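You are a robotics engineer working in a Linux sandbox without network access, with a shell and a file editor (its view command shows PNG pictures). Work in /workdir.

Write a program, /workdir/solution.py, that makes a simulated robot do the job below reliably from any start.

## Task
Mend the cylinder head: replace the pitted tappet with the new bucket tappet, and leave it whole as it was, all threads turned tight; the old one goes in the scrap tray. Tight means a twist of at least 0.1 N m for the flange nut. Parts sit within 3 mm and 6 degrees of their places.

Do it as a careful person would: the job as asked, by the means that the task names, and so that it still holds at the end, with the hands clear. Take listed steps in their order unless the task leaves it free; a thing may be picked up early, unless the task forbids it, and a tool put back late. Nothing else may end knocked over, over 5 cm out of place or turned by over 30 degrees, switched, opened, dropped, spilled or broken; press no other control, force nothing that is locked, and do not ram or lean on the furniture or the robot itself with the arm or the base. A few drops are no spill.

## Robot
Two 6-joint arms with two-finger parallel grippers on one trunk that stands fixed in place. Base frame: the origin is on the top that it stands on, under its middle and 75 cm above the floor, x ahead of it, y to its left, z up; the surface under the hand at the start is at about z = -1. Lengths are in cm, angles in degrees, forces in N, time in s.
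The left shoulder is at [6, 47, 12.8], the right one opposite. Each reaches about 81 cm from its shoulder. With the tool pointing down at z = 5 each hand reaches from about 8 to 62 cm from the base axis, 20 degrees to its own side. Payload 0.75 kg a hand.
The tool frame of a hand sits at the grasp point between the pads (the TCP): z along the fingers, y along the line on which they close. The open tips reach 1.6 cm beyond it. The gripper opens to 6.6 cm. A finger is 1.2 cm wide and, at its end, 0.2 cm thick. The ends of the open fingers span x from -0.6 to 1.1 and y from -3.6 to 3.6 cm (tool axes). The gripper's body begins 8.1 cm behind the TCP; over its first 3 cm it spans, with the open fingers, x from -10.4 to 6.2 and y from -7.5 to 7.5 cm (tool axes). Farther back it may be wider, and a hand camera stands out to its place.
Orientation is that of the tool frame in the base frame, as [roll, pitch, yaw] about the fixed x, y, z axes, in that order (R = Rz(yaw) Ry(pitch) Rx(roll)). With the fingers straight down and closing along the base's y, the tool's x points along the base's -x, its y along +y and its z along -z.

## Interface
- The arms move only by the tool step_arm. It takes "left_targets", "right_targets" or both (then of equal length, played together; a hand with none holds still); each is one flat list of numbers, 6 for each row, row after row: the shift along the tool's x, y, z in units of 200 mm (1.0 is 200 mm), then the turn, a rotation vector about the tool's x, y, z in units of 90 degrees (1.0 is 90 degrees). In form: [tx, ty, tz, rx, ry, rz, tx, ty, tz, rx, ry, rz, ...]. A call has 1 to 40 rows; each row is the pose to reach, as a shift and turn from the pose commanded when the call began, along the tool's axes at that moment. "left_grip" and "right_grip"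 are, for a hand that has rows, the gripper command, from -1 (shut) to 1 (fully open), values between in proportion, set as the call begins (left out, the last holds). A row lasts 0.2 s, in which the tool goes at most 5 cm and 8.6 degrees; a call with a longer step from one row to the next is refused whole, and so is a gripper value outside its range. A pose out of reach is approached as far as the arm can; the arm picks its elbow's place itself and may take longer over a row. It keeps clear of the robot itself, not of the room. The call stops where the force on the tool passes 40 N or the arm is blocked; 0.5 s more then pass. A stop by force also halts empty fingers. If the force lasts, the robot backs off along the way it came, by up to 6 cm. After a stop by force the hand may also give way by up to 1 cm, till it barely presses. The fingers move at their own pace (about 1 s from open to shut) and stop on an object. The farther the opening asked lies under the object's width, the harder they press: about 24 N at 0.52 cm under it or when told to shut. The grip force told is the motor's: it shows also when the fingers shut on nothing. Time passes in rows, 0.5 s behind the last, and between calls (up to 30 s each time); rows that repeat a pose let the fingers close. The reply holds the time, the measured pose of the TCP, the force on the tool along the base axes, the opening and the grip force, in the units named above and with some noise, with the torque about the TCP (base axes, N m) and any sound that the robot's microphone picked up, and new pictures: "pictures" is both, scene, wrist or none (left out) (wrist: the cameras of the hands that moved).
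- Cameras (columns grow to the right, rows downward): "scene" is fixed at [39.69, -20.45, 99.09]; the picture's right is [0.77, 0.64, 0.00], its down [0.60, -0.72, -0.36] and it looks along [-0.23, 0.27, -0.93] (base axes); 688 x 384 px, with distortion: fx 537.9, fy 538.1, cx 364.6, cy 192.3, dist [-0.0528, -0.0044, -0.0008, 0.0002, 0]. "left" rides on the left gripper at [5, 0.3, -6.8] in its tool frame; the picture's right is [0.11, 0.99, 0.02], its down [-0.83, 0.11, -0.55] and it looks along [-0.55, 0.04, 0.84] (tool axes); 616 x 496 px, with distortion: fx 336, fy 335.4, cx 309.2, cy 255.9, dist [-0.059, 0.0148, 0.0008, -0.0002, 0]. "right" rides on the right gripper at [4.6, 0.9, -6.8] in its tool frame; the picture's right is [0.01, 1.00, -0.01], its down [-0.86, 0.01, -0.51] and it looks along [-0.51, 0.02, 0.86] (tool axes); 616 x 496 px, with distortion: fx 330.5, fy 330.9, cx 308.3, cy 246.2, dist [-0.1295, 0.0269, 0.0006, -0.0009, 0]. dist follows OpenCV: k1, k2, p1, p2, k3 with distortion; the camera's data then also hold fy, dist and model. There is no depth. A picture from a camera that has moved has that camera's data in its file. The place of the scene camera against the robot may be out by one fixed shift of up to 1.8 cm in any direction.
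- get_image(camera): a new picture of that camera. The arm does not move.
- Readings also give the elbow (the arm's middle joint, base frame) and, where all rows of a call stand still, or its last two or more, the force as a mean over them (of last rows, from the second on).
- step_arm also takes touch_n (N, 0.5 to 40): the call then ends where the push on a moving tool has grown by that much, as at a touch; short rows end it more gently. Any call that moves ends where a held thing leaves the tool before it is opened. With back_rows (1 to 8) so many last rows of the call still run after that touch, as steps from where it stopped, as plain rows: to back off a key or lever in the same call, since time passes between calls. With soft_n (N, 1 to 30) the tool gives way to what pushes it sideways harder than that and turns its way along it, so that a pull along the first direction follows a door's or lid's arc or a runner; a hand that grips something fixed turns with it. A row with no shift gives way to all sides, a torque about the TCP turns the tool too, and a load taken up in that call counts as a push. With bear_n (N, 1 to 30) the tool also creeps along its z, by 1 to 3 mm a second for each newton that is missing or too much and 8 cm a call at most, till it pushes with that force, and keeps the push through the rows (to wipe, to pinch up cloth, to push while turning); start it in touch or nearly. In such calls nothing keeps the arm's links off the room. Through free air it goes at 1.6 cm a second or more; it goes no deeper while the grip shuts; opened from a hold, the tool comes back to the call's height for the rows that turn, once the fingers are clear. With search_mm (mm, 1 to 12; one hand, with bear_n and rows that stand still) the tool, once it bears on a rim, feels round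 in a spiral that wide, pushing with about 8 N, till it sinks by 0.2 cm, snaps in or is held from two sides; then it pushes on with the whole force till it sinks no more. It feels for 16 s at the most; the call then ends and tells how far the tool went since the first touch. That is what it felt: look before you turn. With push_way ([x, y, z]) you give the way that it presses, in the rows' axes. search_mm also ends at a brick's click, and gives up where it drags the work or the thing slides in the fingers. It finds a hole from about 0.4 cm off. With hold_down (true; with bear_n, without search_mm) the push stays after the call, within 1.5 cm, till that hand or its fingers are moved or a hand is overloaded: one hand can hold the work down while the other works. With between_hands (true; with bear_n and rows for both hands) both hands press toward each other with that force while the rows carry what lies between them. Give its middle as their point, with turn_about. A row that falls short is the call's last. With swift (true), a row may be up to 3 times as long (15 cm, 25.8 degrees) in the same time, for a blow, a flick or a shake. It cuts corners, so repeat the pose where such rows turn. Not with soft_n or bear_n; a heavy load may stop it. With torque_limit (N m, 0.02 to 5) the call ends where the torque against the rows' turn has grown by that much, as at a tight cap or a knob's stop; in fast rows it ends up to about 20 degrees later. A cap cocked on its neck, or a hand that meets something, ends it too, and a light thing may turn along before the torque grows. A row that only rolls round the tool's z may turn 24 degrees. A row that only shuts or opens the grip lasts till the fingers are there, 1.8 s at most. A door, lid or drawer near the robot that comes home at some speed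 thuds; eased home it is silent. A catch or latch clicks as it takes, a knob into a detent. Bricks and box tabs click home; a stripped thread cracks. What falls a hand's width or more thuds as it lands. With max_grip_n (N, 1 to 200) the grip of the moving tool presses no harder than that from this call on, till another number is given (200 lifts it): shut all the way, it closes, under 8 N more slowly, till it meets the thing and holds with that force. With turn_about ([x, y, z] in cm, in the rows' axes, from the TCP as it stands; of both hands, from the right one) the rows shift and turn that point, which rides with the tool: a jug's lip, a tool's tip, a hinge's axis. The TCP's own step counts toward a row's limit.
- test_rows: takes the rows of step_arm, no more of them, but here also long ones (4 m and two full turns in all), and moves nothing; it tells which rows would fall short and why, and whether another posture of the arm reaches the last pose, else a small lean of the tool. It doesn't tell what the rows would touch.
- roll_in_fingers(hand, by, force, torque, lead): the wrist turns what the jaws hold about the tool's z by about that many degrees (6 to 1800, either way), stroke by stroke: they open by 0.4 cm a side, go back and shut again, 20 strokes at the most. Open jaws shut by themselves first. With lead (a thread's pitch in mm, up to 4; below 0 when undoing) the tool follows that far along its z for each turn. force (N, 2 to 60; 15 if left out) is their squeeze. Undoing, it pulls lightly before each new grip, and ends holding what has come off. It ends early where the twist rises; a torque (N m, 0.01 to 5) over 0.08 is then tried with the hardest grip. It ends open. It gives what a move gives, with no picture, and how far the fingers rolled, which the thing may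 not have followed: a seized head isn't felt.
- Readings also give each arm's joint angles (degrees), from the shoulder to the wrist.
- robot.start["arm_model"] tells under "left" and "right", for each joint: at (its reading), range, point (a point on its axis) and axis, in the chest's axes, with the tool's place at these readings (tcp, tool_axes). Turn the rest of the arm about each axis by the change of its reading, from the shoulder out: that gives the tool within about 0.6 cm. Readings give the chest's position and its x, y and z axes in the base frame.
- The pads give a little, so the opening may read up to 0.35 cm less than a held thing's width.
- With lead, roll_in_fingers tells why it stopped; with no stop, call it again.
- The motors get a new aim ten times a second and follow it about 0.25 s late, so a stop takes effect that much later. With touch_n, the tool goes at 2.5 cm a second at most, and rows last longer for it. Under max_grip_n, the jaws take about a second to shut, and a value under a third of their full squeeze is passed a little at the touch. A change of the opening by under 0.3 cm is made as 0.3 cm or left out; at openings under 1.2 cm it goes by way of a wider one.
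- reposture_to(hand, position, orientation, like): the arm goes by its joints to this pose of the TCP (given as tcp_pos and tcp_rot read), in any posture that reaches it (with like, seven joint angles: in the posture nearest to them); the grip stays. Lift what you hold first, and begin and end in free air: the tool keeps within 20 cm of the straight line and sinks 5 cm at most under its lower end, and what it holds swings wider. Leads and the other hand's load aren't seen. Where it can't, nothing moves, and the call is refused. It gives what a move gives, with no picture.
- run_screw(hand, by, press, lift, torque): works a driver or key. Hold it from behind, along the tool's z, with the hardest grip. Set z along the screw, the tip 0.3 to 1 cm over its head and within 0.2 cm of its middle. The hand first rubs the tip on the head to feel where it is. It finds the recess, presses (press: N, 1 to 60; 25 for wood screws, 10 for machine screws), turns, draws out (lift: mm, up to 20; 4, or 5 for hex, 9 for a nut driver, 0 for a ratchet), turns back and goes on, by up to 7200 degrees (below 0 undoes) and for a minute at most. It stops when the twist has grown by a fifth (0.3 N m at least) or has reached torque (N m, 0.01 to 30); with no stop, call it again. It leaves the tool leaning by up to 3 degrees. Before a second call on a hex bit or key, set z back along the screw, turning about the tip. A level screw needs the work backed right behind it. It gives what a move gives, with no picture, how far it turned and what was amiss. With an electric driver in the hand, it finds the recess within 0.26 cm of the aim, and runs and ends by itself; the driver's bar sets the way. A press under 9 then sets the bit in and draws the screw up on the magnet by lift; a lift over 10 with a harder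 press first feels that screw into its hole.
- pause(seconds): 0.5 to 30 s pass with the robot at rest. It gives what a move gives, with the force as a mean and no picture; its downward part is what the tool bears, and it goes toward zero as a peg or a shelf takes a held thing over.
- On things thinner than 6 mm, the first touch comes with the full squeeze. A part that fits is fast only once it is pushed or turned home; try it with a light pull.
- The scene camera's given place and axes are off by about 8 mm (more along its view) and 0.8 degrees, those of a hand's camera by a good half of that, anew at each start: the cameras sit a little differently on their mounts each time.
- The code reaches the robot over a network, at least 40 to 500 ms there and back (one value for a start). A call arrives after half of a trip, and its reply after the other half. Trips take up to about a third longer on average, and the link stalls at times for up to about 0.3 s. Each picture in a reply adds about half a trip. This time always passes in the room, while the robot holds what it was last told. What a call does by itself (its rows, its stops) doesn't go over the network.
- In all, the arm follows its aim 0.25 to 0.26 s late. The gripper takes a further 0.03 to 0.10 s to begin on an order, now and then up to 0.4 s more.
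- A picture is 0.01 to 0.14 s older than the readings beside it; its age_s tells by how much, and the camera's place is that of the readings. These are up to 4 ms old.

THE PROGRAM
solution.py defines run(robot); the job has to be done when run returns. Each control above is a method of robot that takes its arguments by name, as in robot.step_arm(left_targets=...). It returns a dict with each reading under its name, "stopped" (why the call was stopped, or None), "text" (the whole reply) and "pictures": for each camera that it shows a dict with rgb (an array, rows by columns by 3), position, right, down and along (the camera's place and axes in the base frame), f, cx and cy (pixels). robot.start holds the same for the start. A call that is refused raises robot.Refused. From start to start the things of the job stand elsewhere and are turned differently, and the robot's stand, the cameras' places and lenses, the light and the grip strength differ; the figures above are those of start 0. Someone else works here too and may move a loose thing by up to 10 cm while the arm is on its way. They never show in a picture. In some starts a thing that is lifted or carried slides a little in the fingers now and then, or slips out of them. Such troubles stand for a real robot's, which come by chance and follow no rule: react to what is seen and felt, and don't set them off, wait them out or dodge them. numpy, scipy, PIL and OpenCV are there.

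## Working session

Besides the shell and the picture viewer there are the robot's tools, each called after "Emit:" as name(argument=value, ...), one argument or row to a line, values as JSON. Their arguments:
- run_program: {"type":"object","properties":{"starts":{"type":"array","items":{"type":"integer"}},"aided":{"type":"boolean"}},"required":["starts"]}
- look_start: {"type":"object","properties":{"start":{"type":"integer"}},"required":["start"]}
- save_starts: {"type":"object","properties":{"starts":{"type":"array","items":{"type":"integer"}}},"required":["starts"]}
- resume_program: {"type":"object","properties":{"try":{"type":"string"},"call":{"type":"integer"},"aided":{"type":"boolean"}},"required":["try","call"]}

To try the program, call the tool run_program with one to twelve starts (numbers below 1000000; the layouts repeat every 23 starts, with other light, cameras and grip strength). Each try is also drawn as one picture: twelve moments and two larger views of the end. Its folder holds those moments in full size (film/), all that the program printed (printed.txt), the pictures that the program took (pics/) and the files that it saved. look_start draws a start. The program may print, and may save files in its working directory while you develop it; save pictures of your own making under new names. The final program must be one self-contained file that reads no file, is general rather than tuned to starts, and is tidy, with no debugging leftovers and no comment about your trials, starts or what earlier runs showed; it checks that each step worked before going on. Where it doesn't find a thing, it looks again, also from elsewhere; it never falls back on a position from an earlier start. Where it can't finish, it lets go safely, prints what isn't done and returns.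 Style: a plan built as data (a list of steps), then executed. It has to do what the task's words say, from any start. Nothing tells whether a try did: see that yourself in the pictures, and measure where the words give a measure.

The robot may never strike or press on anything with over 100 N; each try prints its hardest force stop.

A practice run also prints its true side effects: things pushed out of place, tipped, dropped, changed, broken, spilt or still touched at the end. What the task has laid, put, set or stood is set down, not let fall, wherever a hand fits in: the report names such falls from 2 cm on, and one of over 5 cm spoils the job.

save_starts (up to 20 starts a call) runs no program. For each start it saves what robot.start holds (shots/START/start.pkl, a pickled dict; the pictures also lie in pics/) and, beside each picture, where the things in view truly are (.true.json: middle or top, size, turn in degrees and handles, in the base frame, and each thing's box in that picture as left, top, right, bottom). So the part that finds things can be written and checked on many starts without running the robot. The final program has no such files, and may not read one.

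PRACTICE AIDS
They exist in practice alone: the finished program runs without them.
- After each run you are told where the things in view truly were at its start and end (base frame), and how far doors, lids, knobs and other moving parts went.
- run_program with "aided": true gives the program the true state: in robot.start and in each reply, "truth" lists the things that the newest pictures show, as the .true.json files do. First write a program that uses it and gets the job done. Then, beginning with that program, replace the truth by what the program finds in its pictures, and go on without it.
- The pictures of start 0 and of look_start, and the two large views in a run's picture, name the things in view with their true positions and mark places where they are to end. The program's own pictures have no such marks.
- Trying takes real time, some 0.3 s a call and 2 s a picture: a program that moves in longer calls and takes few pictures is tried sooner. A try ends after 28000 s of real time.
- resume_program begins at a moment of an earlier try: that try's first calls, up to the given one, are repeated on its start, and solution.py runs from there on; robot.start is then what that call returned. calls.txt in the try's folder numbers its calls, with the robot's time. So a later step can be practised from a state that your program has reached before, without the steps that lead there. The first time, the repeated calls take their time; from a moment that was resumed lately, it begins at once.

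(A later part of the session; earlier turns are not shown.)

```bash
cd /workdir && cat src/40_head.py src/45_shapes.py
```

```text
# ---------------------------------------------------------------------------------------------------- the head

# The head's proportions: origin in the middle of its deck, x along the camshaft. Its size is measured anew.
HOLES = grid([-11.9, -5.853, 5.853, 11.9], [-4.194, 4.194], [0]).reshape(-1, 3)
HOLE_RADIUS = 0.535
DECK_HEIGHT = 9.19
RIM = np.array([13.88, 6.05, 0.82])
SEATS = [-10.435, -6.733, -1.854, 1.854, 6.733, 10.435]
BEARINGS = [-4.29, 4.29]
FLANGE = np.array([-14.52, 0, 0])
STUD_SPAN, STUD_TOP = 2.14, 5.31
TAPPET_TOP, AXIS_HEIGHT, CAP_TOP, NUT_TOP = 1.06, 2.575, 4.41, 5.63


class Head:
    """Where the cylinder head stands and how large it is."""

    def __init__(self, position, yaw, size=1.0):
        self.position, self.yaw, self.size = np.array(position, float), yaw, size
        self.axes = turn("z", yaw)

    def at(self, *point):
        return self.position + self.size * np.asarray(point if len(point) > 1 else point[0], float) @ self.axes.T

    def local(self, points):
        return (np.asarray(points) - self.position) @ self.axes / self.size

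    @property
    def bench(self):
        return self.position[2] - DECK_HEIGHT * self.size

    def covers(self, points, margin=0.0):
        return (np.abs(self.local(points))[..., :2] < RIM[:2] + margin).all(axis=-1)

    def hides(self, points, eye):
        """Whether the head's body stands between points and an eye."""
        start = self.local(points)
        way = self.local(eye) - start + 1e-9
        parts = np.sort([([*-RIM[:2], -DECK_HEIGHT - 1] - start) / way, ([*RIM[:2], -0.1] - start) / way], axis=0)
        return np.maximum(parts[0].max(axis=-1), 0) < parts[1].min(axis=-1)


def spot_head(view, deck):
    """The head as its pattern of holes shows it, or None."""
    pixels = dark_discs(view, deck, HOLE_RADIUS)
    if len(pixels) < 5:
        return None
    spots, model = view.on_level(pixels[:14], deck) @ [1, 1j, 0], HOLES @ [1, 1j, 0]
    guesses = []
    for (a, b), (i, j) in product(combinations(spots, 2), permutations(model, 2)):
        gain = (a - b) / (i - j)
        if abs(abs(gain) - 1) < 0.22 and gain.imag >= 0:
            gaps = np.abs((a + gain * (model - i))[:, None] - spots).min(axis=1)
            guesses.append((np.maximum(0, 1 - gaps ** 2).sum(), a - gain * i, gain))
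    score, origin, gain = max(guesses, key=lambda guess: guess[0], default=(0, 0, 0))
    return Head([origin.real, origin.imag, deck], np.degrees(np.angle(gain)), abs(gain)) if score > 4.2 else None


def match_holes(view, head, slack):
    """Which holes the view shows, and their pixels; slack is how far the camera's pose may be out."""
    pixels = dark_discs(view, head.position[2], HOLE_RADIUS * head.size)
    if not len(pixels):
        return np.zeros(0, int), pixels
    offsets = view.on_level(pixels, head.position[2]) - head.at(HOLES)[:, None]
    shifts = [shift for shift in offsets.reshape(-1, 3) if norm(shift) < slack] or [np.zeros(3)]
    gaps = max((norm(offsets - shift, axis=2) for shift in shifts),
               key=lambda gaps: np.maximum(0, 0.5 * slack - gaps.min(axis=1)).sum())
    holes = np.nonzero(gaps.min(axis=1) < 0.5 * slack)[0]
    return holes, pixels[gaps.argmin(axis=1)[holes]]


def fit_fingers(arm, views):
    """Find the open fingertips in the mean of several views; gives their residuals for a camera mount."""
    picture = {"rgb": np.mean([view.colour for view in views], axis=0), "f": views[0].focal[0],
               "fy": views[0].focal[1], "cx": views[0].centre[0], "cy": views[0].centre[1], "dist": views[0].lens,
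               **dict(zip(("right", "down", "along", "position"), arm.told_eye[:3].T))}
    view = View(picture)
    points, tangents = finger_edges(views[0].opening)
    normals = view.outline(points, tangents)[1]
    across, deep = np.arange(-1.5, 1.51, 0.1), np.arange(-1.8, 1.81, 0.2)
    shifts = grid(across, across, deep).reshape(-1, 3)
    trial = view.project(points - (shifts @ view.pose[:3, :3].T)[:, None])
    soft = np.log(cv2.GaussianBlur(view.grey, (0, 0), 1.5) + 10)
    contrast = (view.sample(trial + 3 * normals, soft) - view.sample(trial - 3 * normals, soft)).mean(axis=1)
    mount = np.r_[shifts[contrast.argmax()], np.zeros(3)]

    def residuals(values):
        return ((view.project(points, view.pose @ nudge(values)) - edge) * normals).sum(axis=1)[strength > 4] / 0.4

    for reach in (5, 2):
        pixels, normals = view.outline(points, tangents, view.pose @ nudge(mount))
        edge, strength = view.edges(pixels, normals, reach, 1)
        mount = adjust(residuals, Calibration.MOUNT_SPREAD, mount)
    if np.sum(np.abs(residuals(mount)) < 2) < 0.7 * len(points):
        raise Trouble(f"the {arm.side} camera does not show its fingertips")
    return mount, residuals


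class Calibration:
    """Fits the head, the arms' joint offsets and the cameras' mounts to all sightings of holes and fingers."""
    MOUNT_SPREAD = [0.4, 0.4, 0.6, 0.4, 0.4, 0.4]
    JOINT_SPREAD = [1.5, 0.6, 0.6, 3.0, 2.0, 3.0]

    def __init__(self, head):
        self.first = head
        self.values = np.zeros(5)
        self.arms, self.fingers, self.sightings = [], [], []

    def add_arm(self, arm, views):
        mount, residuals = fit_fingers(arm, views)
        self.arms.append(arm)
        self.fingers.append(residuals)
        self.values = np.r_[self.values, np.zeros(6), mount]
        arm.eye = arm.told_eye @ nudge(mount)

    def head(self, values):
        return Head(self.first.position + values[:3], self.first.yaw + values[3], 1 + values[4])

    def residuals(self, values):
        holes = self.head(values).at(HOLES)
        own = values[5:].reshape(-1, 2, 6)
        errors = [fingers(mount) for fingers, (_, mount) in zip(self.fingers, own)]
        for view, seen, pixels in self.sightings:
            bias, mount = own[self.arms.index(view.arm)]
            pose = view.arm.chain.pose(view.joints + np.radians(bias)) @ view.arm.told_eye @ nudge(mount)
            errors.append((view.project(holes[seen], pose) - pixels).ravel() / 0.4)
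        return np.concatenate(errors)

    def solve(self):
        spread = [5, 5, 2, 10, 0.03] + (self.JOINT_SPREAD + self.MOUNT_SPREAD) * len(self.arms)
        self.values = adjust(self.residuals, spread, self.values)
        for arm, (bias, mount) in zip(self.arms, self.values[5:].reshape(-1, 2, 6)):
            arm.bias, arm.eye, arm.fix = np.radians(bias), arm.told_eye @ nudge(mount), np.eye(4)
        return self.head(self.values)


# ---------------------------------------------------------------------------------------------------- loose parts

class Shape:
    """The form of a part, made of convex prisms; its origin is in the middle of its top face."""

    def __init__(self, size):
        self.size = size
        self.points, self.tangents, self.faces = np.zeros((0, 3)), np.zeros((0, 3)), np.zeros((0, 2, 3))
        self.solids = []

    def edge(self, points, tangents, faces=np.zeros((2, 3))):
        """Add an edge; one between two given faces of a round side shows only where it is the outline."""
        self.points, self.tangents = np.r_[self.points, self.size * points], np.r_[self.tangents, tangents]
        self.faces = np.r_[self.faces, np.broadcast_to(faces, (len(points), 2, 3))]
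        return self

    def keep(self, chosen):
        self.points, self.tangents, self.faces = self.points[chosen], self.tangents[chosen], self.faces[chosen]

    def ring(self, points):
        return self.edge(points, unit(np.roll(points, -1, axis=0) - np.roll(points, 1, axis=0)))

    def prism(self, corners, reach, spacing):
        reach = np.array(reach, float)
        sides = unit(np.cross(np.roll(corners, -1, axis=0) - corners, reach))
        sides *= np.sign(sides[0] @ (corners[0] - corners.mean(axis=0)))
        normals = np.r_[sides, [-unit(reach), unit(reach)]]
        self.solids.append((normals, self.size * (normals * np.r_[corners, corners[:1], corners[:1] + reach]).sum(1)))
        rounded = len(corners) > 8
        for end in (corners, corners + reach):
            self.ring(end) if rounded else self.edge(*polyline(np.r_[end, end[:1]], spacing))
        for k, corner in enumerate(corners if norm(reach) > 0.5 else []):
            self.edge(*polyline([corner, corner + reach], spacing), sides[[k - 1, k]] * rounded)
        return self

    def seen(self, pose, view):
        """The edge points and tangents, in the part's axes, that neither the part nor the head hides from a view."""
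        sight = carry(inv(pose), view.pose[:3, 3]) - self.points
        index = np.nonzero(np.einsum("nkj,nj->nk", self.faces, sight).prod(axis=1) <= 0)[0]
        for normals, offsets in self.solids:
            rate = sight[index] @ normals.T + 1e-9
            part = (offsets - 0.02 - self.points[index] @ normals.T) / rate
            index = index[np.where(rate > 0, part, 1).min(axis=1) <= np.where(rate < 0, part, 0).max(axis=1)]
        if view.head:
            index = index[~view.head.hides(carry(pose, self.points[index]), view.pose[:3, 3])]
        return self.points[index], self.tangents[index]


def edge_scores(view, maps, shape, pose, shifts, most=2000):
    """How well the edges of a shape, moved by each of the shifts, agree with a view at so many points at the most."""
    points, tangents = (each[::len(each) // most + 1] for each in shape.seen(pose, view))
    points = carry(pose, points)
    normals = view.outline(points, tangents @ pose[:3, :3].T)[1]
    direction = np.round(bearing(normals.T) / 15).astype(int) % 12
    pixels = view.project(points + shifts[:, None])
    shown = view.shows(pixels)
    column, row = np.moveaxis(np.round(pixels).astype(int) * shown[..., None], -1, 0)
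    return (maps[direction, row, column] * shown).sum(axis=1) / np.maximum(shown.sum(axis=1), 10 + 0.5 * len(points))


def explained(view, maps, shape, pose):
    """How much of a view's edges a shape accounts for; edges that fall together count once."""
    points, tangents = shape.seen(pose, view)
    ends = np.stack([view.project(carry(pose, points + reach * tangents)) for reach in (-0.15, 0.15)], axis=1)
    directions = np.full(view.grey.shape, 255, np.uint8)
    for a, b in sorted(np.round(8 * ends[view.shows(ends).all(axis=1)]).astype(int), key=lambda e: norm(e[1] - e[0])):
        cv2.line(directions, a, b, round(bearing(b - a) / 15 + 6) % 12, 3, shift=3)
    rows, columns = np.nonzero(directions < 255)
    return maps[directions[rows, columns], rows, columns].sum()


def search(views, shape, poses, spots, promise, tolerance=0.0):
    """Likely poses of a part, best first: it lies in one of the poses, moved to a promising one of a grid of spots."""
    step = norm(spots[1, 0] - spots[0, 0])
    flat = spots.reshape(-1, 3)
    tiles = np.unique(np.floor((flat - flat[0]) / 5) @ [1000, 1, 0.1], return_inverse=True)[1]
    total, best, kinds = np.zeros(spots.shape[:2]), np.zeros(len(flat)), np.zeros(len(flat), int)
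    for view in views:
        distance = view.pose[2, 3] - flat[:, 2].min()
        maps = view.edge_maps(int(np.clip(0.7 * step * view.focal[0] / distance, 2, 4)))
        pixels = view.project(flat + poses[0][:3, 3])
        likely = promise(flat, view)
        shown = view.shows(pixels) & (likely > 0.15)
        busy = shown & (view.sample(pixels, cv2.blur(maps.max(axis=0) ** 2, (81, 81))) > 0.04)
        scores = np.zeros((len(poses), len(flat)))
        for tile in np.unique(tiles[busy]):
            index = np.nonzero(busy & (tiles == tile))[0]
            middle = flat[index].mean(axis=0)
            scores[:, index] = [edge_scores(view, maps, shape, shifted(pose, middle), flat[index] - middle, 90)
                                for pose in poses]
        scores += 0.3 * (likely - 0.6)
        kinds, best = np.where(scores.max(axis=0) > best, scores.argmax(axis=0), kinds), np.maximum(best, scores.max(0))
        near = ndimage.maximum_filter(scores.max(axis=0).reshape(total.shape), 2 * round(tolerance / step) + 1)
        total += shown.reshape(total.shape) * np.maximum(near - 0.55, -0.15)
    peaks = (total == ndimage.maximum_filter(total, round(1.5 / step))) & (total > 0)
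    labels, count = ndimage.label(peaks)
    places = ndimage.maximum_position(best, labels.ravel(), range(1, count + 1)) if count else []
    found = [(total.flat[place[0]], shifted(poses[kinds[place]], flat[place])) for place in places]
    return sorted(found, key=lambda item: -item[0])


def fit_shape(view, shape, pose, spread, axes=np.eye(3)):
    """Draw a pose onto a view's edges and tell how well it agrees; spread is how far it may shift and turn."""
    def moved(values):
        return pivot @ nudge(values) @ inv(pivot) @ pose

    pivot, values = frame(pose[:3, 3], axes), np.zeros(6)
    for reach in (4, 2, 1.5):
        points, tangents = shape.seen(moved(values), view)
        pixels, normals = view.outline(carry(moved(values), points), tangents @ moved(values)[:3, :3].T)
        edge, strength = view.edges(pixels, normals, reach)
        weight = view.shows(pixels) * strength / (strength + 8) / (0.2 + 0.15 * reach)
        values = adjust(lambda v: ((view.project(carry(moved(v), points)) - edge) * normals).sum(axis=1) * weight,
                        spread, values, rounds=2)
    return moved(values), edge_scores(view, view.edge_maps(1), shape, moved(values), np.zeros((1, 3)))[0]


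def best_match(view, shape, poses, shifts, penalty=0.0):
    """The one of all poses, each moved by each shift, that agrees best with a view."""
    maps = view.edge_maps(3)
    scores = np.array([edge_scores(view, maps, shape, pose, shifts) for pose in poses]) - penalty
    pose, shift = np.unravel_index(scores.argmax(), scores.shape)
    return shifted(poses[pose], shifts[shift])


def nut_shape(size):
    shape = Shape(size).prism(0.74 * circle(6), [0, 0, -1.08], 0.25)
    shape.prism(0.835 * circle(28) - 1.08 * UP, [0, 0, -0.14], 0.25)
    return shape.ring(0.415 * circle(12)).ring(0.415 * circle(12) - 1.22 * UP)


def cap_shape(size):
    corners = np.array([[1, 1, 0], [-1, 1, 0], [-1, -1, 0], [1, -1, 0]]) * [0.816, 2.96, 0]
    shape, sole = Shape(size).prism(corners, [0, 0, -1.73], 0.3), -1.73 * UP
    shape.keep(norm((shape.points / size - sole)[:, 1:], axis=1) > 1.055)
    arch = np.array([turn("x", angle) @ UP for angle in range(-75, 76, 15)])
    for side in (-1, 1):
        shape.edge(arch * [0, 1.055, 0.96] + sole + [0.816 * side, 0, 0], np.cross([1, 0, 0], arch))
        shape.edge(*polyline(sole + [[-0.816, 1.055 * side, 0], [0.816, 1.055 * side, 0]], 0.3))
        bore = 0.43 * circle(14) + [0, STUD_SPAN * side, 0]
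        shape.ring(bore).ring(bore + sole)
    return shape


def tappet_shape(size):
    shape = Shape(size).prism(1.44 * circle(32) - 0.08 * UP, [0, 0, -2.37], 0.5)
    return shape.ring(1.37 * circle(32)).ring(1.37 * circle(32) - 2.53 * UP)


def flange_shape(size):
    return Shape(size).prism(1.86 * circle(24)[:, ::-1] + FLANGE, [-1.25, 0, 0], 0.3)


def shaft_shape(size):
    """The camshaft with its origin on the axis between the bearings and its flange toward -x."""
    ring, fine, along = circle(24)[:, ::-1], circle(360)[:, ::-1], np.array([1.0, 0, 0])
    shape = flange_shape(size)
    for radius, start, end in ((1.06, FLANGE[0], 12.6), (1.38, -5.56, -5.28), (1.38, 5.28, 5.56)):
        shape.prism(radius * ring + start * along, (end - start) * along, 0.3)
    for seat, angle in zip(SEATS, (-120, 0, 120) * 2):
        support = np.maximum(1.44, 0.6 + 1.6 * fine @ turn("x", angle) @ UP)
        lobe = ring / (ring @ fine.T / support).max(axis=1, keepdims=True)
        shape.prism(lobe + (seat - 0.663) * along, 1.326 * along, 0.4)
    return shape


@dataclass(frozen=True)
class Kind:
    """How parts of one kind are built and handled."""
    form: object
    block: tuple    # half length, half width, rounding and top of an upright block round it
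    height: float   # of its origin above the bench
    period: int     # the turn after which it is gripped alike
    width: float    # between the fingers
    opening: float  # of the fingers as they come down beside it
    depth: float    # of the fingertips under its origin
    aside: float    # of its origin along the tool's x
    entry: float    # how far above its place it first meets the head
    lean: int       # the most that the tool may lean when it fits the part
    waist: float    # how far under its origin it is gripped when it has fallen over
    rests: tuple    # its tilt and its turn about its own axis on each face that it can lie on


NUT = Kind(nut_shape, (0, 0, 0.85, 0), 1.22, 60, 1.28, 2.5, 0.75, 0.0, 0.9, 0, 0.9, ((0, 0), (96, 30), (180, 0)))
CAP = Kind(cap_shape, (0.82, 2.96, 0, 0), 1.73, 180, 5.92, OPEN, 1.2, 0.3, 2.63, 16, 0.87, ((0, 0), (90, 0), (180, 0)))
TAPPET = Kind(tappet_shape, (0, 0, 1.45, 0), 2.53, 15, 2.88, 4.1, 0.78, 0.3, 1.47, 24, 1.27, ((0, 0), (90, 0)))
SHAFT = Kind(shaft_shape, (13.8, 0, 2.0, 2.05), 1.6, 180, 2.12, 4.4, 1.0, 0.2, 1.0, 16, 0.0, ((0, 0),))
LEANS = (0, -5, 5, -10, 10, -16, 16, -24, 24, -33, 33)
STEEPEST_LEAN = max(LEANS)


class Part:
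    """A loose part: where it belongs and where it was last known to be."""

    def __init__(self, name, kind, size, home):
        self.name, self.kind, self.size, self.shape = name, kind, size, kind.form(size)
        self.waist = -kind.waist * size * UP
        self.home = self.pose = home
        self.state = FITTED
        self.misses = []

    @property
    def position(self):
        return self.pose[:3, 3]

    @property
    def height(self):
        return self.kind.height * self.size

    @property
    def round(self):
        return self.kind.period < 180

    def note_miss(self):
        """It could not be taken from where it was thought to be; a spot that fails twice is not tried again."""
        self.misses.append(carry(self.pose, self.waist))
        self.state = LOST

    def laid(self, spot, axes):
        """Its pose when it has these axes and touches a level, with its waist over a spot of that level."""
        lowest = [((self.shape.points - self.waist) @ up).min() for up in (UP, axes[2])]
        return frame(spot + (self.height + self.waist[2] + lowest[0] - lowest[1]) * UP, axes) @ frame(-self.waist)

    def lying(self, tilt, twist):
        """The poses in which it can lie on a face, over the origin."""
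        span = 360 if tilt % 180 or self.kind is SHAFT else self.kind.period
        step = {CAP: 7.5, SHAFT: 3}.get(self.kind, 15)
        return [self.laid(np.zeros(3), turn("z", yaw_of(self.pose) + yaw) @ turn("y", tilt) @ turn("z", twist))
                for yaw in np.arange(-span / 2, span / 2, step)]

    def swivelled(self, pose):
        """A pose, and others that are turned a little from it about the upright through the waist."""
        step = 3 if not self.round else 0 if self.kind is TAPPET and not fallen(pose) else 12
        waist = carry(pose, self.waist)
        return [frame(waist, turn("z", yaw)) @ frame(-waist) @ pose for yaw in np.unique(step * np.arange(-2, 3))]

    def holds(self, most):
        """Poses of the tool, in the part's axes, that grip it leaning by so much at the most, and their leans."""
        hinge = "x" if self.kind is SHAFT else "y"
        holds = [(down(yaw) @ turn(hinge, lean), TIP - self.kind.depth + 0.004 * abs(lean), lean)
                 for lean in LEANS if abs(lean) <= most for yaw in range(0, 360, self.kind.period)]
        return (np.array([frame(-axes @ [self.kind.aside, 0, along], axes) for axes, along, _ in holds]),
                np.array([lean for _, _, lean in holds]))

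    def waist_holds(self):
        """Poses of the tool, in the part's axes, that grip it as it lies fallen over."""
        if tilt_of(self.pose) < 135:
            yaws = bearing(self.pose[:3, 2]) + np.arange(0, 360, 90 if self.round else 180)
        else:
            yaws = yaw_of(self.pose) + np.arange(0, 360, self.kind.period) + 30 * self.round
        return inv(self.pose) @ [pad_at(carry(self.pose, self.waist), yaw, lean) for lean in LEANS for yaw in yaws]

    def footprint(self):
        """The centres, in the part's axes, and the radius of discs that cover it."""
        length, width, rounding, _ = self.size * np.array(self.kind.block)
        end = [length, 0, 0] if length > width else [0, width, 0]
        return np.linspace(-1, 1, int(max(end)) + 1)[:, None] * end + self.waist, rounding + min(length, width)

    def distance(self, points):
        top = carry(self.pose, self.waist) - self.waist
        return block_distance((points - top) @ turn("z", yaw_of(self.pose)), self.size * np.r_[0, 0, self.kind.block])
```

```bash
cd /workdir && cat src/50_bench.py src/60_job.py
```

```text
# ---------------------------------------------------------------------------------------------------- the bench

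TRAY = np.array([6.1, 4.8, 2.4])
TRAY_FLOOR = 0.4
# The head's fixed features as upright blocks: middle, half length, half width, rounding, top.
HEAD_BLOCKS = np.array([(0, 0, 13.9, 6.05, 0.5, 0)]
                       + [(0, y, 13.5, 0, 0.4, RIM[2]) for y in (-5.65, 5.65)]
                       + [(x, 0, 0, 5.65, 0.4, RIM[2]) for x in (-13.47, 13.47)]
                       + [(x, 0, 0.82, 2.96, 0, 2.68) for x in BEARINGS]
                       + [(x, y, 0, 0, 0.4, STUD_TOP) for x in BEARINGS for y in (-STUD_SPAN, STUD_SPAN)])


def tint(colour):
    """Hue and saturation as the angle and size of a complex number."""
    return colour @ np.exp(2j * np.pi * np.arange(3) / 3).astype(np.complex64) / (colour.max(axis=-1) + 10)


def hand_points(opening):
    """Points on a hand, in tool axes."""
    points = []
    for back in (0, 0.8, 1.6, 2.6, 3.6, 4.8, 6, 7.5, 9):
        across = np.linspace(-0.15 - 0.35 * min(back, 5.5), 0.85 + 0.2 * min(back, 5.5), 3)
        outward = opening / 2 + np.linspace(0, 0.17 + 0.45 * back, 3)
        points.append(grid(across, np.r_[outward, -outward], [TIP - back]))
    points.append(grid([-3.5, 0, 3.5], np.linspace(-7.5, 7.5, 7), [-8.1, -11]))
    points.append(grid([-10.4, -8, -5.5], [-2.6, 0, 2.6], [-8.1, -11.5, -15]))
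    points.append(grid([4, 6.2], [-1.5, 0.3, 2.1], [-6.2, -9]))
    points += [4 * circle(8) - back * UP for back in (15, 20)]
    return np.vstack([part.reshape(-1, 3) for part in points])


class Bench:
    """A map of the bench in cells of 1 cm: where it is bare, and how tall things elsewhere can be at the most."""

    def __init__(self, head, views):
        self.head = head
        self.cells = grid(np.arange(-30, 67), np.arange(-75, 76), [head.bench])[:, :, 0]
        self.tallest, self.votes = np.full(self.cells.shape[:2], 28.0), np.zeros(self.cells.shape[:2])
        self.balance, self.wood = {}, {}
        for arm in {view.arm for view in views}:
            self.learn_colours(arm, [view for view in views if view.arm is arm])
        for view in views:
            self.vote(view)
        for view in views:
            self.carve(view)
        self.tray = self.find_tray(views)

    def shown(self, points, view):
        return view.shows(view.project(points)) & ~self.head.hides(points, view.pose[:3, 3])

    def learn_colours(self, arm, views):
        """A camera's white balance from the head's grey rim, and the commonest clear colour around the head."""
        def colours(points):
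            return np.vstack([view.sample(view.project(points[self.shown(points, view)]), view.colour) for view in views])

        rim = colours(self.head.at(grid(np.arange(-12, 12.1, 0.5), [-5.65, 5.65], [RIM[2]]).reshape(-1, 3))) + 1
        rim = rim[rim.max(axis=1) <= max(245, np.percentile(rim.max(axis=1), 25))]
        self.balance[arm] = np.median(rim.mean(axis=1, keepdims=True) / rim, axis=0)
        around = grid(np.arange(-26, 26.1, 0.5), np.arange(-18, 18.1, 0.5), [-DECK_HEIGHT]).reshape(-1, 3)
        tints = tint(colours(self.head.at(around)) * self.balance[arm])
        tints = tints[(np.abs(tints) > 0.15) & (np.angle(tints) > 0.15)]
        tints = tints[::len(tints) // 1500 + 1]
        near = np.abs(tints[:, None] - tints) < 0.07
        self.wood[arm] = tints[near[near.sum(axis=1).argmax()]].mean()

    def tints(self, view):
        return tint(cv2.GaussianBlur(view.colour, (0, 0), 1.0) * self.balance[view.arm])

    def bare_pixels(self, view):
        ratio = self.tints(view) / self.wood[view.arm]
        glare = view.colour.max(axis=2) > 245
        return ((np.angle(ratio) > -0.22) & (np.angle(ratio) < 0.25 + 0.3 * glare) & (np.abs(ratio) > 0.62)
                & (np.abs(ratio) < 1.45) & (view.grey > 30)).astype(np.uint8)

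    def red_pixels(self, view):
        tints = self.tints(view)
        return ((tints.real > 0.45) & (np.abs(tints - 0.68) < 0.8 * np.abs(tints - self.wood[view.arm]))).astype(np.uint8)

    def deck_pixels(self, view):
        """The pixels that show the bare deck or its holes."""
        pixels = grid(*map(np.arange, view.grey.shape))[..., ::-1]
        points = view.on_level(pixels, self.head.position[2])
        inside, tints = self.head.covers(points, -0.8), self.tints(view)
        plain = inside & (np.abs(self.head.local(points)[..., 1]) > 3) & (view.covered == 0)
        if not plain.any():
            return plain
        usual = np.median(tints.real[plain]) + 1j * np.median(tints.imag[plain])
        holes = np.min([norm(points - hole, axis=-1) for hole in self.head.at(HOLES)], axis=0) < HOLE_RADIUS
        return inside & (holes | (np.abs(tints - usual) < 0.09) & (view.grey > 0.55 * np.median(view.grey[plain])))

    def vote(self, view):
        steep = self.shown(self.cells, view) * np.maximum(0, unit(view.pose[:3, 3] - self.cells)[..., 2] - 0.4) ** 3
        self.votes += steep * (2.0 * view.sample(view.project(self.cells), self.bare_pixels(view)) - 1)

    @property
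    def bare(self):
        patches = ndimage.label(ndimage.binary_opening(np.pad(self.votes[1:-1, 1:-1] > 0, 1), np.ones((3, 3))))[0]
        return (np.bincount(patches.ravel())[patches] > 250) & (patches > 0)

    def carve(self, view):
        """Every ray that ends on bare bench has passed through free air."""
        bare, eye = cv2.erode(self.bare_pixels(view), np.ones((5, 5))), view.pose[:3, 3]
        for height in np.arange(0, eye[2] - self.head.bench - 2, 1.5):
            ends = eye + (self.cells + height * UP - eye) / (1 - height / (eye[2] - self.head.bench))
            free = self.shown(ends, view) & (view.sample(view.project(ends), bare) > 0) & (self.read(self.bare, ends) > 0)
            self.tallest[free] = np.minimum(self.tallest[free], height)

    def revise(self, view):
        """Strike off the cells on which a new view shows something."""
        steep = self.shown(self.cells, view) & (unit(view.pose[:3, 3] - self.cells)[..., 2] > 0.7)
        taken = steep & (view.sample(view.project(self.cells), self.bare_pixels(view)) == 0)
        self.votes[ndimage.binary_opening(taken, np.ones((2, 2)))] = -1

    def read(self, field, points):
        index = np.moveaxis((points - self.cells[0, 0])[..., :2], -1, 0)
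        return ndimage.map_coordinates(field.astype(float), index, order=1, mode="nearest")

    def room(self, points):
        """How far points are from anything but bare bench, and from the bench's edge or something large."""
        bare = self.bare
        large = ndimage.binary_opening(~bare & ~self.head.covers(self.cells, 3), np.ones((11, 11)))
        return [self.read(ndimage.distance_transform_edt(free), points) for free in (bare, ~large)]

    def openness(self, points):
        """The share of bare bench around points."""
        return self.read(ndimage.uniform_filter(self.bare.astype(float), 11), points)

    def in_tray(self, points, radius):
        return self.tray is not None and norm((points - self.tray)[..., :2], axis=-1) < radius

    def floor(self, points):
        """The points of the deck, the tray or the bench that lie under points."""
        level = np.where(self.head.covers(points), self.head.position[2], self.head.bench + TRAY_FLOOR * self.in_tray(points, 5.5))
        return points * FLAT + level[..., None] * UP

    def promise(self, part, spots, view):
        """How much each spot looks as if it bore something as large as a part, with bare ground around it."""
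        def share(radius):
            pixels = view.project(spots[:, None] + radius * circle(12) + part.height / 2 * UP)
            shown = view.shows(pixels)
            return (view.sample(pixels, ground) * shown).sum(axis=1) / np.maximum(shown.sum(axis=1), 6)

        ground = self.bare_pixels(view) | self.red_pixels(view) | self.deck_pixels(view)
        free = self.shown(spots + part.height * UP, view) & (self.distance(spots + 0.6 * UP) > 0.3)
        return free * share(0.9 + 1.1 * sum(part.kind.block[1:3])) * (1 - 0.6 * share(0.45))

    def doubt(self, points):
        """How deep points lie in space that no camera has seen to be free, apart from around the head and the mast."""
        known = self.head.covers(self.cells, 4) | (norm(self.cells[..., :2] - [-2, 0], axis=-1) < 10)
        tallest = np.where(known, np.minimum(self.tallest, 3), ndimage.median_filter(self.tallest, 3))
        height = self.read(tallest, points)
        return np.maximum(0, height - np.maximum(points[..., 2] - self.head.bench, 0))

    def distance(self, points):
        """How far points are from the head, the mast and the bench."""
        local = self.head.local(points)
        return np.min([self.head.size * block_distance(local, block) for block in HEAD_BLOCKS]
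                      + [block_distance(points, np.array([0, 0, 0, 0, 5.7, 8.5])),
                         rod_distance(points, [0, 0, 10], [-17, 0, 55], 3.3), points[..., 2] - self.head.bench + 0.6], axis=0)

    def find_tray(self, views):
        """The middle of the red tray's floor, or None."""
        cells = grid(np.arange(-25, 55, 0.5), np.arange(-55, 55, 0.5), [self.head.bench])[:, :, 0]
        votes, seen = np.zeros(cells.shape[:2]), np.zeros(cells.shape[:2])
        for view in views:
            levels = np.array([cells + TRAY_FLOOR * UP, cells + TRAY[2] * UP])
            shown = self.shown(levels, view).all(axis=0)
            votes += shown * (1.5 * view.sample(view.project(levels), self.red_pixels(view)).all(axis=0) - 0.5)
            seen += shown
        evidence = np.clip(2 * votes / np.maximum(seen, 1), -1, 1)
        offsets = grid(np.arange(-8, 8.1, 0.5), np.arange(-8, 8.1, 0.5), [0])[:, :, 0]
        boxes = [(np.abs(offsets @ turn("z", yaw)) <= TRAY).all(axis=-1) for yaw in range(0, 180, 10)]
        match = np.max([cv2.filter2D(evidence, -1, box / box.sum()) for box in boxes], axis=0)
        return cells[match > match.max() - 0.01].mean(axis=0) + TRAY_FLOOR * UP if match.max() > 0.3 else None


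# ---------------------------------------------------------------------------------------------------- getting about

class Workplace:
    """What is known of the bench, and how the hands see it and get about over it."""

    def __init__(self, robot):
        self.arms = [Arm(robot, "right"), Arm(robot, "left")]
        self.head = self.bench = self.calibration = self.busy = None
        self.views, self.parts, self.stops = [], {}, []

    @staticmethod
    def home(arm):
        return frame([24, 36 * arm.sign, 28], down())

    def nearest_arm(self, point):
        return min(self.arms, key=lambda arm: norm(arm.base - point))

    def look(self, arm):
        """The hand's present view, with the arm's pose corrected by the holes that it shows."""
        if arm.view is None:
            arm.stay(look=True)
        view, arm.fix = arm.view, np.eye(4)
        view.head = self.head
        arm.place_view(view)
        seen, pixels = match_holes(view, self.head, 0.8) if self.head.covers(arm.position, 2) else ([], [])
        if len(seen):
            holes, tool = self.head.at(HOLES[seen]), view.tool
            change = adjust(lambda v: (view.project(holes, tool @ nudge(v) @ arm.eye) - pixels).ravel() / 0.25,
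                            [0.08] * 3 + [0.12] * 3, rounds=2)
            arm.fix = tool @ nudge(change) @ inv(tool)
            arm.place_view(view, arm.fix)
            trace("  look", arm.side, seen, change)
        trace_view(view)
        return view

    def look_past(self, arm):
        """The hand's present view without what it holds."""
        view = self.look(arm)
        if arm.load:
            view.cover(carry(view.tool @ arm.in_hand, arm.load.shape.points))
            view.covered = cv2.dilate(view.covered, np.ones((15, 15)))
        return view

    def glance(self, arm, pose):
        arm.move(pose, look=True)
        self.views.append(arm.view)
        return arm.view

    def find_head(self, arm):
        for x, y, yaw in ((17, 5, 0), (15, 0, 0), (22, 8, 20), (14, 12, -20), (25, 2, 0), (12, 4, 0)):
            head = spot_head(self.glance(arm, frame([x, y * arm.sign, 26], down(yaw * arm.sign, 12))), DECK_HEIGHT - 0.5)
            if head:
                return head
        raise Trouble("the cylinder head was not found")

    def calibrate(self, arm):
        """Look over an arm's side of the bench, then at the head from all sides."""
        for x, y, lean in ((28, 40, 5), (24, 27, 22), (14, 25, 22), (4, 25, 22), (16, 18, 12)):
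            self.glance(arm, frame([x, y * arm.sign, 29], down(0, lean)))
        rough = self.find_head(arm)
        self.calibration = self.calibration or Calibration(rough)
        self.calibration.sightings.append((arm.view, *match_holes(arm.view, rough, 2.0)))
        self.calibration.add_arm(arm, [view for view in self.views if view.arm is arm])
        self.head = self.calibration.solve()
        for along, across, height, yaw in ((4, 3, 12, 0), (3, 0, 14, 80), (3, 1, 13, 35), (0, 1, 13, -35),
                                           (1, 0, 14, -80), (9, 2, 11, 0)):
            spot = self.head.position + [across, along * arm.sign, height]
            reach = (spot - arm.base) * FLAT
            view = self.glance(arm, frame(spot - unit(reach) * max(0, norm(reach) - 50), down(yaw * arm.sign)))
            self.calibration.sightings.append((view, *match_holes(view, self.head, 1.6)))
            self.head = self.calibration.solve()
        arm.move(frame(arm.position + 4 * UP, down()))
        arm.move(self.home(arm))
        for view in self.views:
            view.arm.place_view(view)

    def clearance(self, points, spare=None):
        """How far points are from the fixed things and from the parts that rest somewhere."""
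        return np.min([self.bench.distance(points)] + [part.distance(points) for part in self.parts.values()
                                                       if part is not spare and part.state not in (HELD, LOST)], axis=0)

    def risks(self, arm, poses, opening, margin=0.0, spare=None):
        """For each pose, the risk from known things (1 at a touch or a limit of the arm) and from unseen ones."""
        points = hand_points(opening)
        body = np.nonzero(points[:, 2] < -5)[0]
        wanted = margin + 0.15 + 0.08 * (TIP - points[:, 2])
        if arm.load and margin:
            load = carry(arm.in_hand, arm.load.shape.points[::len(arm.load.shape.points) // 60])
            points, wanted = np.r_[points, load], np.r_[wanted, margin * (0.65 + 0.14 * norm(load, axis=1))]
        points = carry_each(poses, points)
        gaps = [self.clearance(points, spare)]
        gaps += [rod_distance(points, other.base * FLAT, other.base, 7.5) for other in self.arms]
        gaps += [rod_distance(points, *carry(self.home(other), [[0, 0, -9], [0, 0, -20]]), 10)
                 for other in self.arms if other is not arm]
        near = np.maximum(0, 1 - np.min(gaps, axis=0) / wanted).max(axis=1)
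        unseen = np.minimum(self.bench.doubt(points) / 4, 1)
        low = np.clip(np.minimum(3 * unseen, self.head.bench + 5.5 - points[..., 2]), 0, 1)[:, body].max(axis=1)
        barred = sum(0.5 * (norm((poses - stop)[:, :3] * [6, 6, 6, 1], axis=(1, 2)) < 8) for stop in self.stops)
        return arm.chain.strain(poses) + near ** 2 + barred, 0.4 * unseen.mean(axis=1) + 0.12 * unseen.max(axis=1) + 0.9 * low

    def costs(self, arm, poses, opening, margin=0.0, spare=None):
        """The risks of poses, with the strain of rising from them."""
        return sum(self.risks(arm, poses, opening, margin, spare)) + 0.4 * arm.chain.strain(frame(6 * UP) @ poses)

    def cheapest(self, arm, choices, opening, extra=0.0, margin=0.0, spare=None):
        """The least sum of a choice's cost and its extra, and which choice has it; a choice is a pose or several."""
        def summed(measure, chosen):
            return measure(chosen.reshape(-1, 4, 4)).reshape(len(chosen), -1).sum(axis=1)

        extra = np.broadcast_to(extra, len(choices))
        least = extra + summed(arm.chain.strain, choices)
        order, best = np.argsort(least), (np.inf, 0)
        for batch in np.array_split(order, len(order) // 100 + 1)[:25]:
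            if least[batch[0]] >= best[0]:
                break
            costs = extra[batch] + summed(lambda poses: self.costs(arm, poses, opening, margin, spare), choices[batch])
            best = min(best, (costs.min(), batch[costs.argmin()]))
        return best

    def route(self, arm, start, goal, opening):
        """The cost and the poses of the lowest clear way between two poses: up, round the shoulder, down."""
        if norm((goal - start)[:2, 3]) < 0.7 and askew(goal, start) < 6:
            return 0.0, straight(start, goal, 2.0)
        floor, best = min(start[2, 3], goal[2, 3]), (np.inf, [])
        for effort, rise, pull in sorted((0.006 * rise + 0.004 * pull, rise, pull)
                                         for rise in (0, 1.5, *range(3, 28, 2)) for pull in (0, 5, 10, 16)):
            if effort >= best[0]:
                break
            level = arm.arc(start, goal, floor + rise, pull)
            up, descent = straight(start, level[0], 2.0)[:-1], straight(level[-1], goal, 2.0)
            known, unseen = self.risks(arm, np.array(up + level + descent), opening, 1.6)
            cost = effort + known[len(up):-len(descent)].max() + 0.15 * unseen.sum()
            best = min(best, (cost, up + level[:1] + level + level[-1:] + descent), key=lambda way: way[0])
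        return best

    def way_to(self, arm, goal, opening):
        """The route to a pose and its cost; by way of the hand's home where that is clearly safer."""
        cost, way = self.route(arm, arm.pose, goal, opening)
        if cost > 0.5:
            first, out = self.route(arm, arm.pose, self.home(arm), opening)
            second, back = self.route(arm, self.home(arm), goal, opening)
            if first + second < cost - 0.1:
                return first + second, out + back
        return cost, way

    def travel(self, arm, goal, grip=None, look=False):
        """Bring a hand to a pose in free air, after the other hand has made way."""
        if self.busy not in (None, arm):
            self.travel(self.busy, self.home(self.busy))
        self.busy = arm
        if not self.head.covers(goal[:3, 3], 2):
            arm.fix = np.eye(4)
        for _ in range(3):
            cost, way = self.way_to(arm, goal, max(arm.opening, grip or 0))
            trace("  route", arm.side, goal[:3, 3], yaw_of(goal), "cost", cost, "top", max(p[2, 3] for p in way), len(way)) if cost else None
            stopped = arm.follow(way, grip=grip, look=look)["stopped"]
            miss = goal[:3, 3] - arm.position
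            if norm(miss) < 1.5:
                return
            trace("  SHORT", miss, stopped)
            if stopped or miss[2] < -1 and arm.push > 24:
                self.stops.append(arm.pose)
                arm.move(shifted(arm.pose, 2 * UP + unit((arm.base - arm.position) * FLAT)))
                if norm(miss[:2]) < 5:
                    break
        self.stops.append(goal)
        raise Trouble(f"the {arm.side} hand does not get where it should")

    def look_at(self, arm, point, distance, across=None):
        """A view of a point from about that far, from above or slantwise along a level direction; None if out of reach."""
        sight = arm.eye[:3, 3] + distance * arm.eye[:3, :3] @ unit(np.array([0, -0.48 if arm.load else -0.25, 1]))
        poses = np.array([frame(point - down(yaw, lean) @ sight, down(yaw, lean))
                          for yaw in range(0, 360, 20) for lean in (20, 10, 0, -12, -24)])
        eyes = (poses @ arm.eye)[:, :3, 3]
        rays = unit(eyes - point)
        extra = 0.3 * (1 - rays[:, 2]) + 2.0 * self.head.hides(point, eyes) + 0.0003 * between(poses[:, :3, 1], arm.pose[:3, 1])
        if across is not None:
            screened = self.clearance(point + np.arange(1.5, 6, 0.5)[:, None, None] * rays).min(axis=0) < 0.3
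            extra += np.abs(0.65 - np.abs(rays @ across)) + 0.6 * screened
        cost, index = self.cheapest(arm, poses, OPEN, extra, margin=1.0)
        if cost > 1.8 or self.way_to(arm, poses[index], OPEN)[0] > 1.0:
            return None
        self.travel(arm, poses[index], grip=None if arm.load else OPEN, look=True)
        return self.look_past(arm)
```

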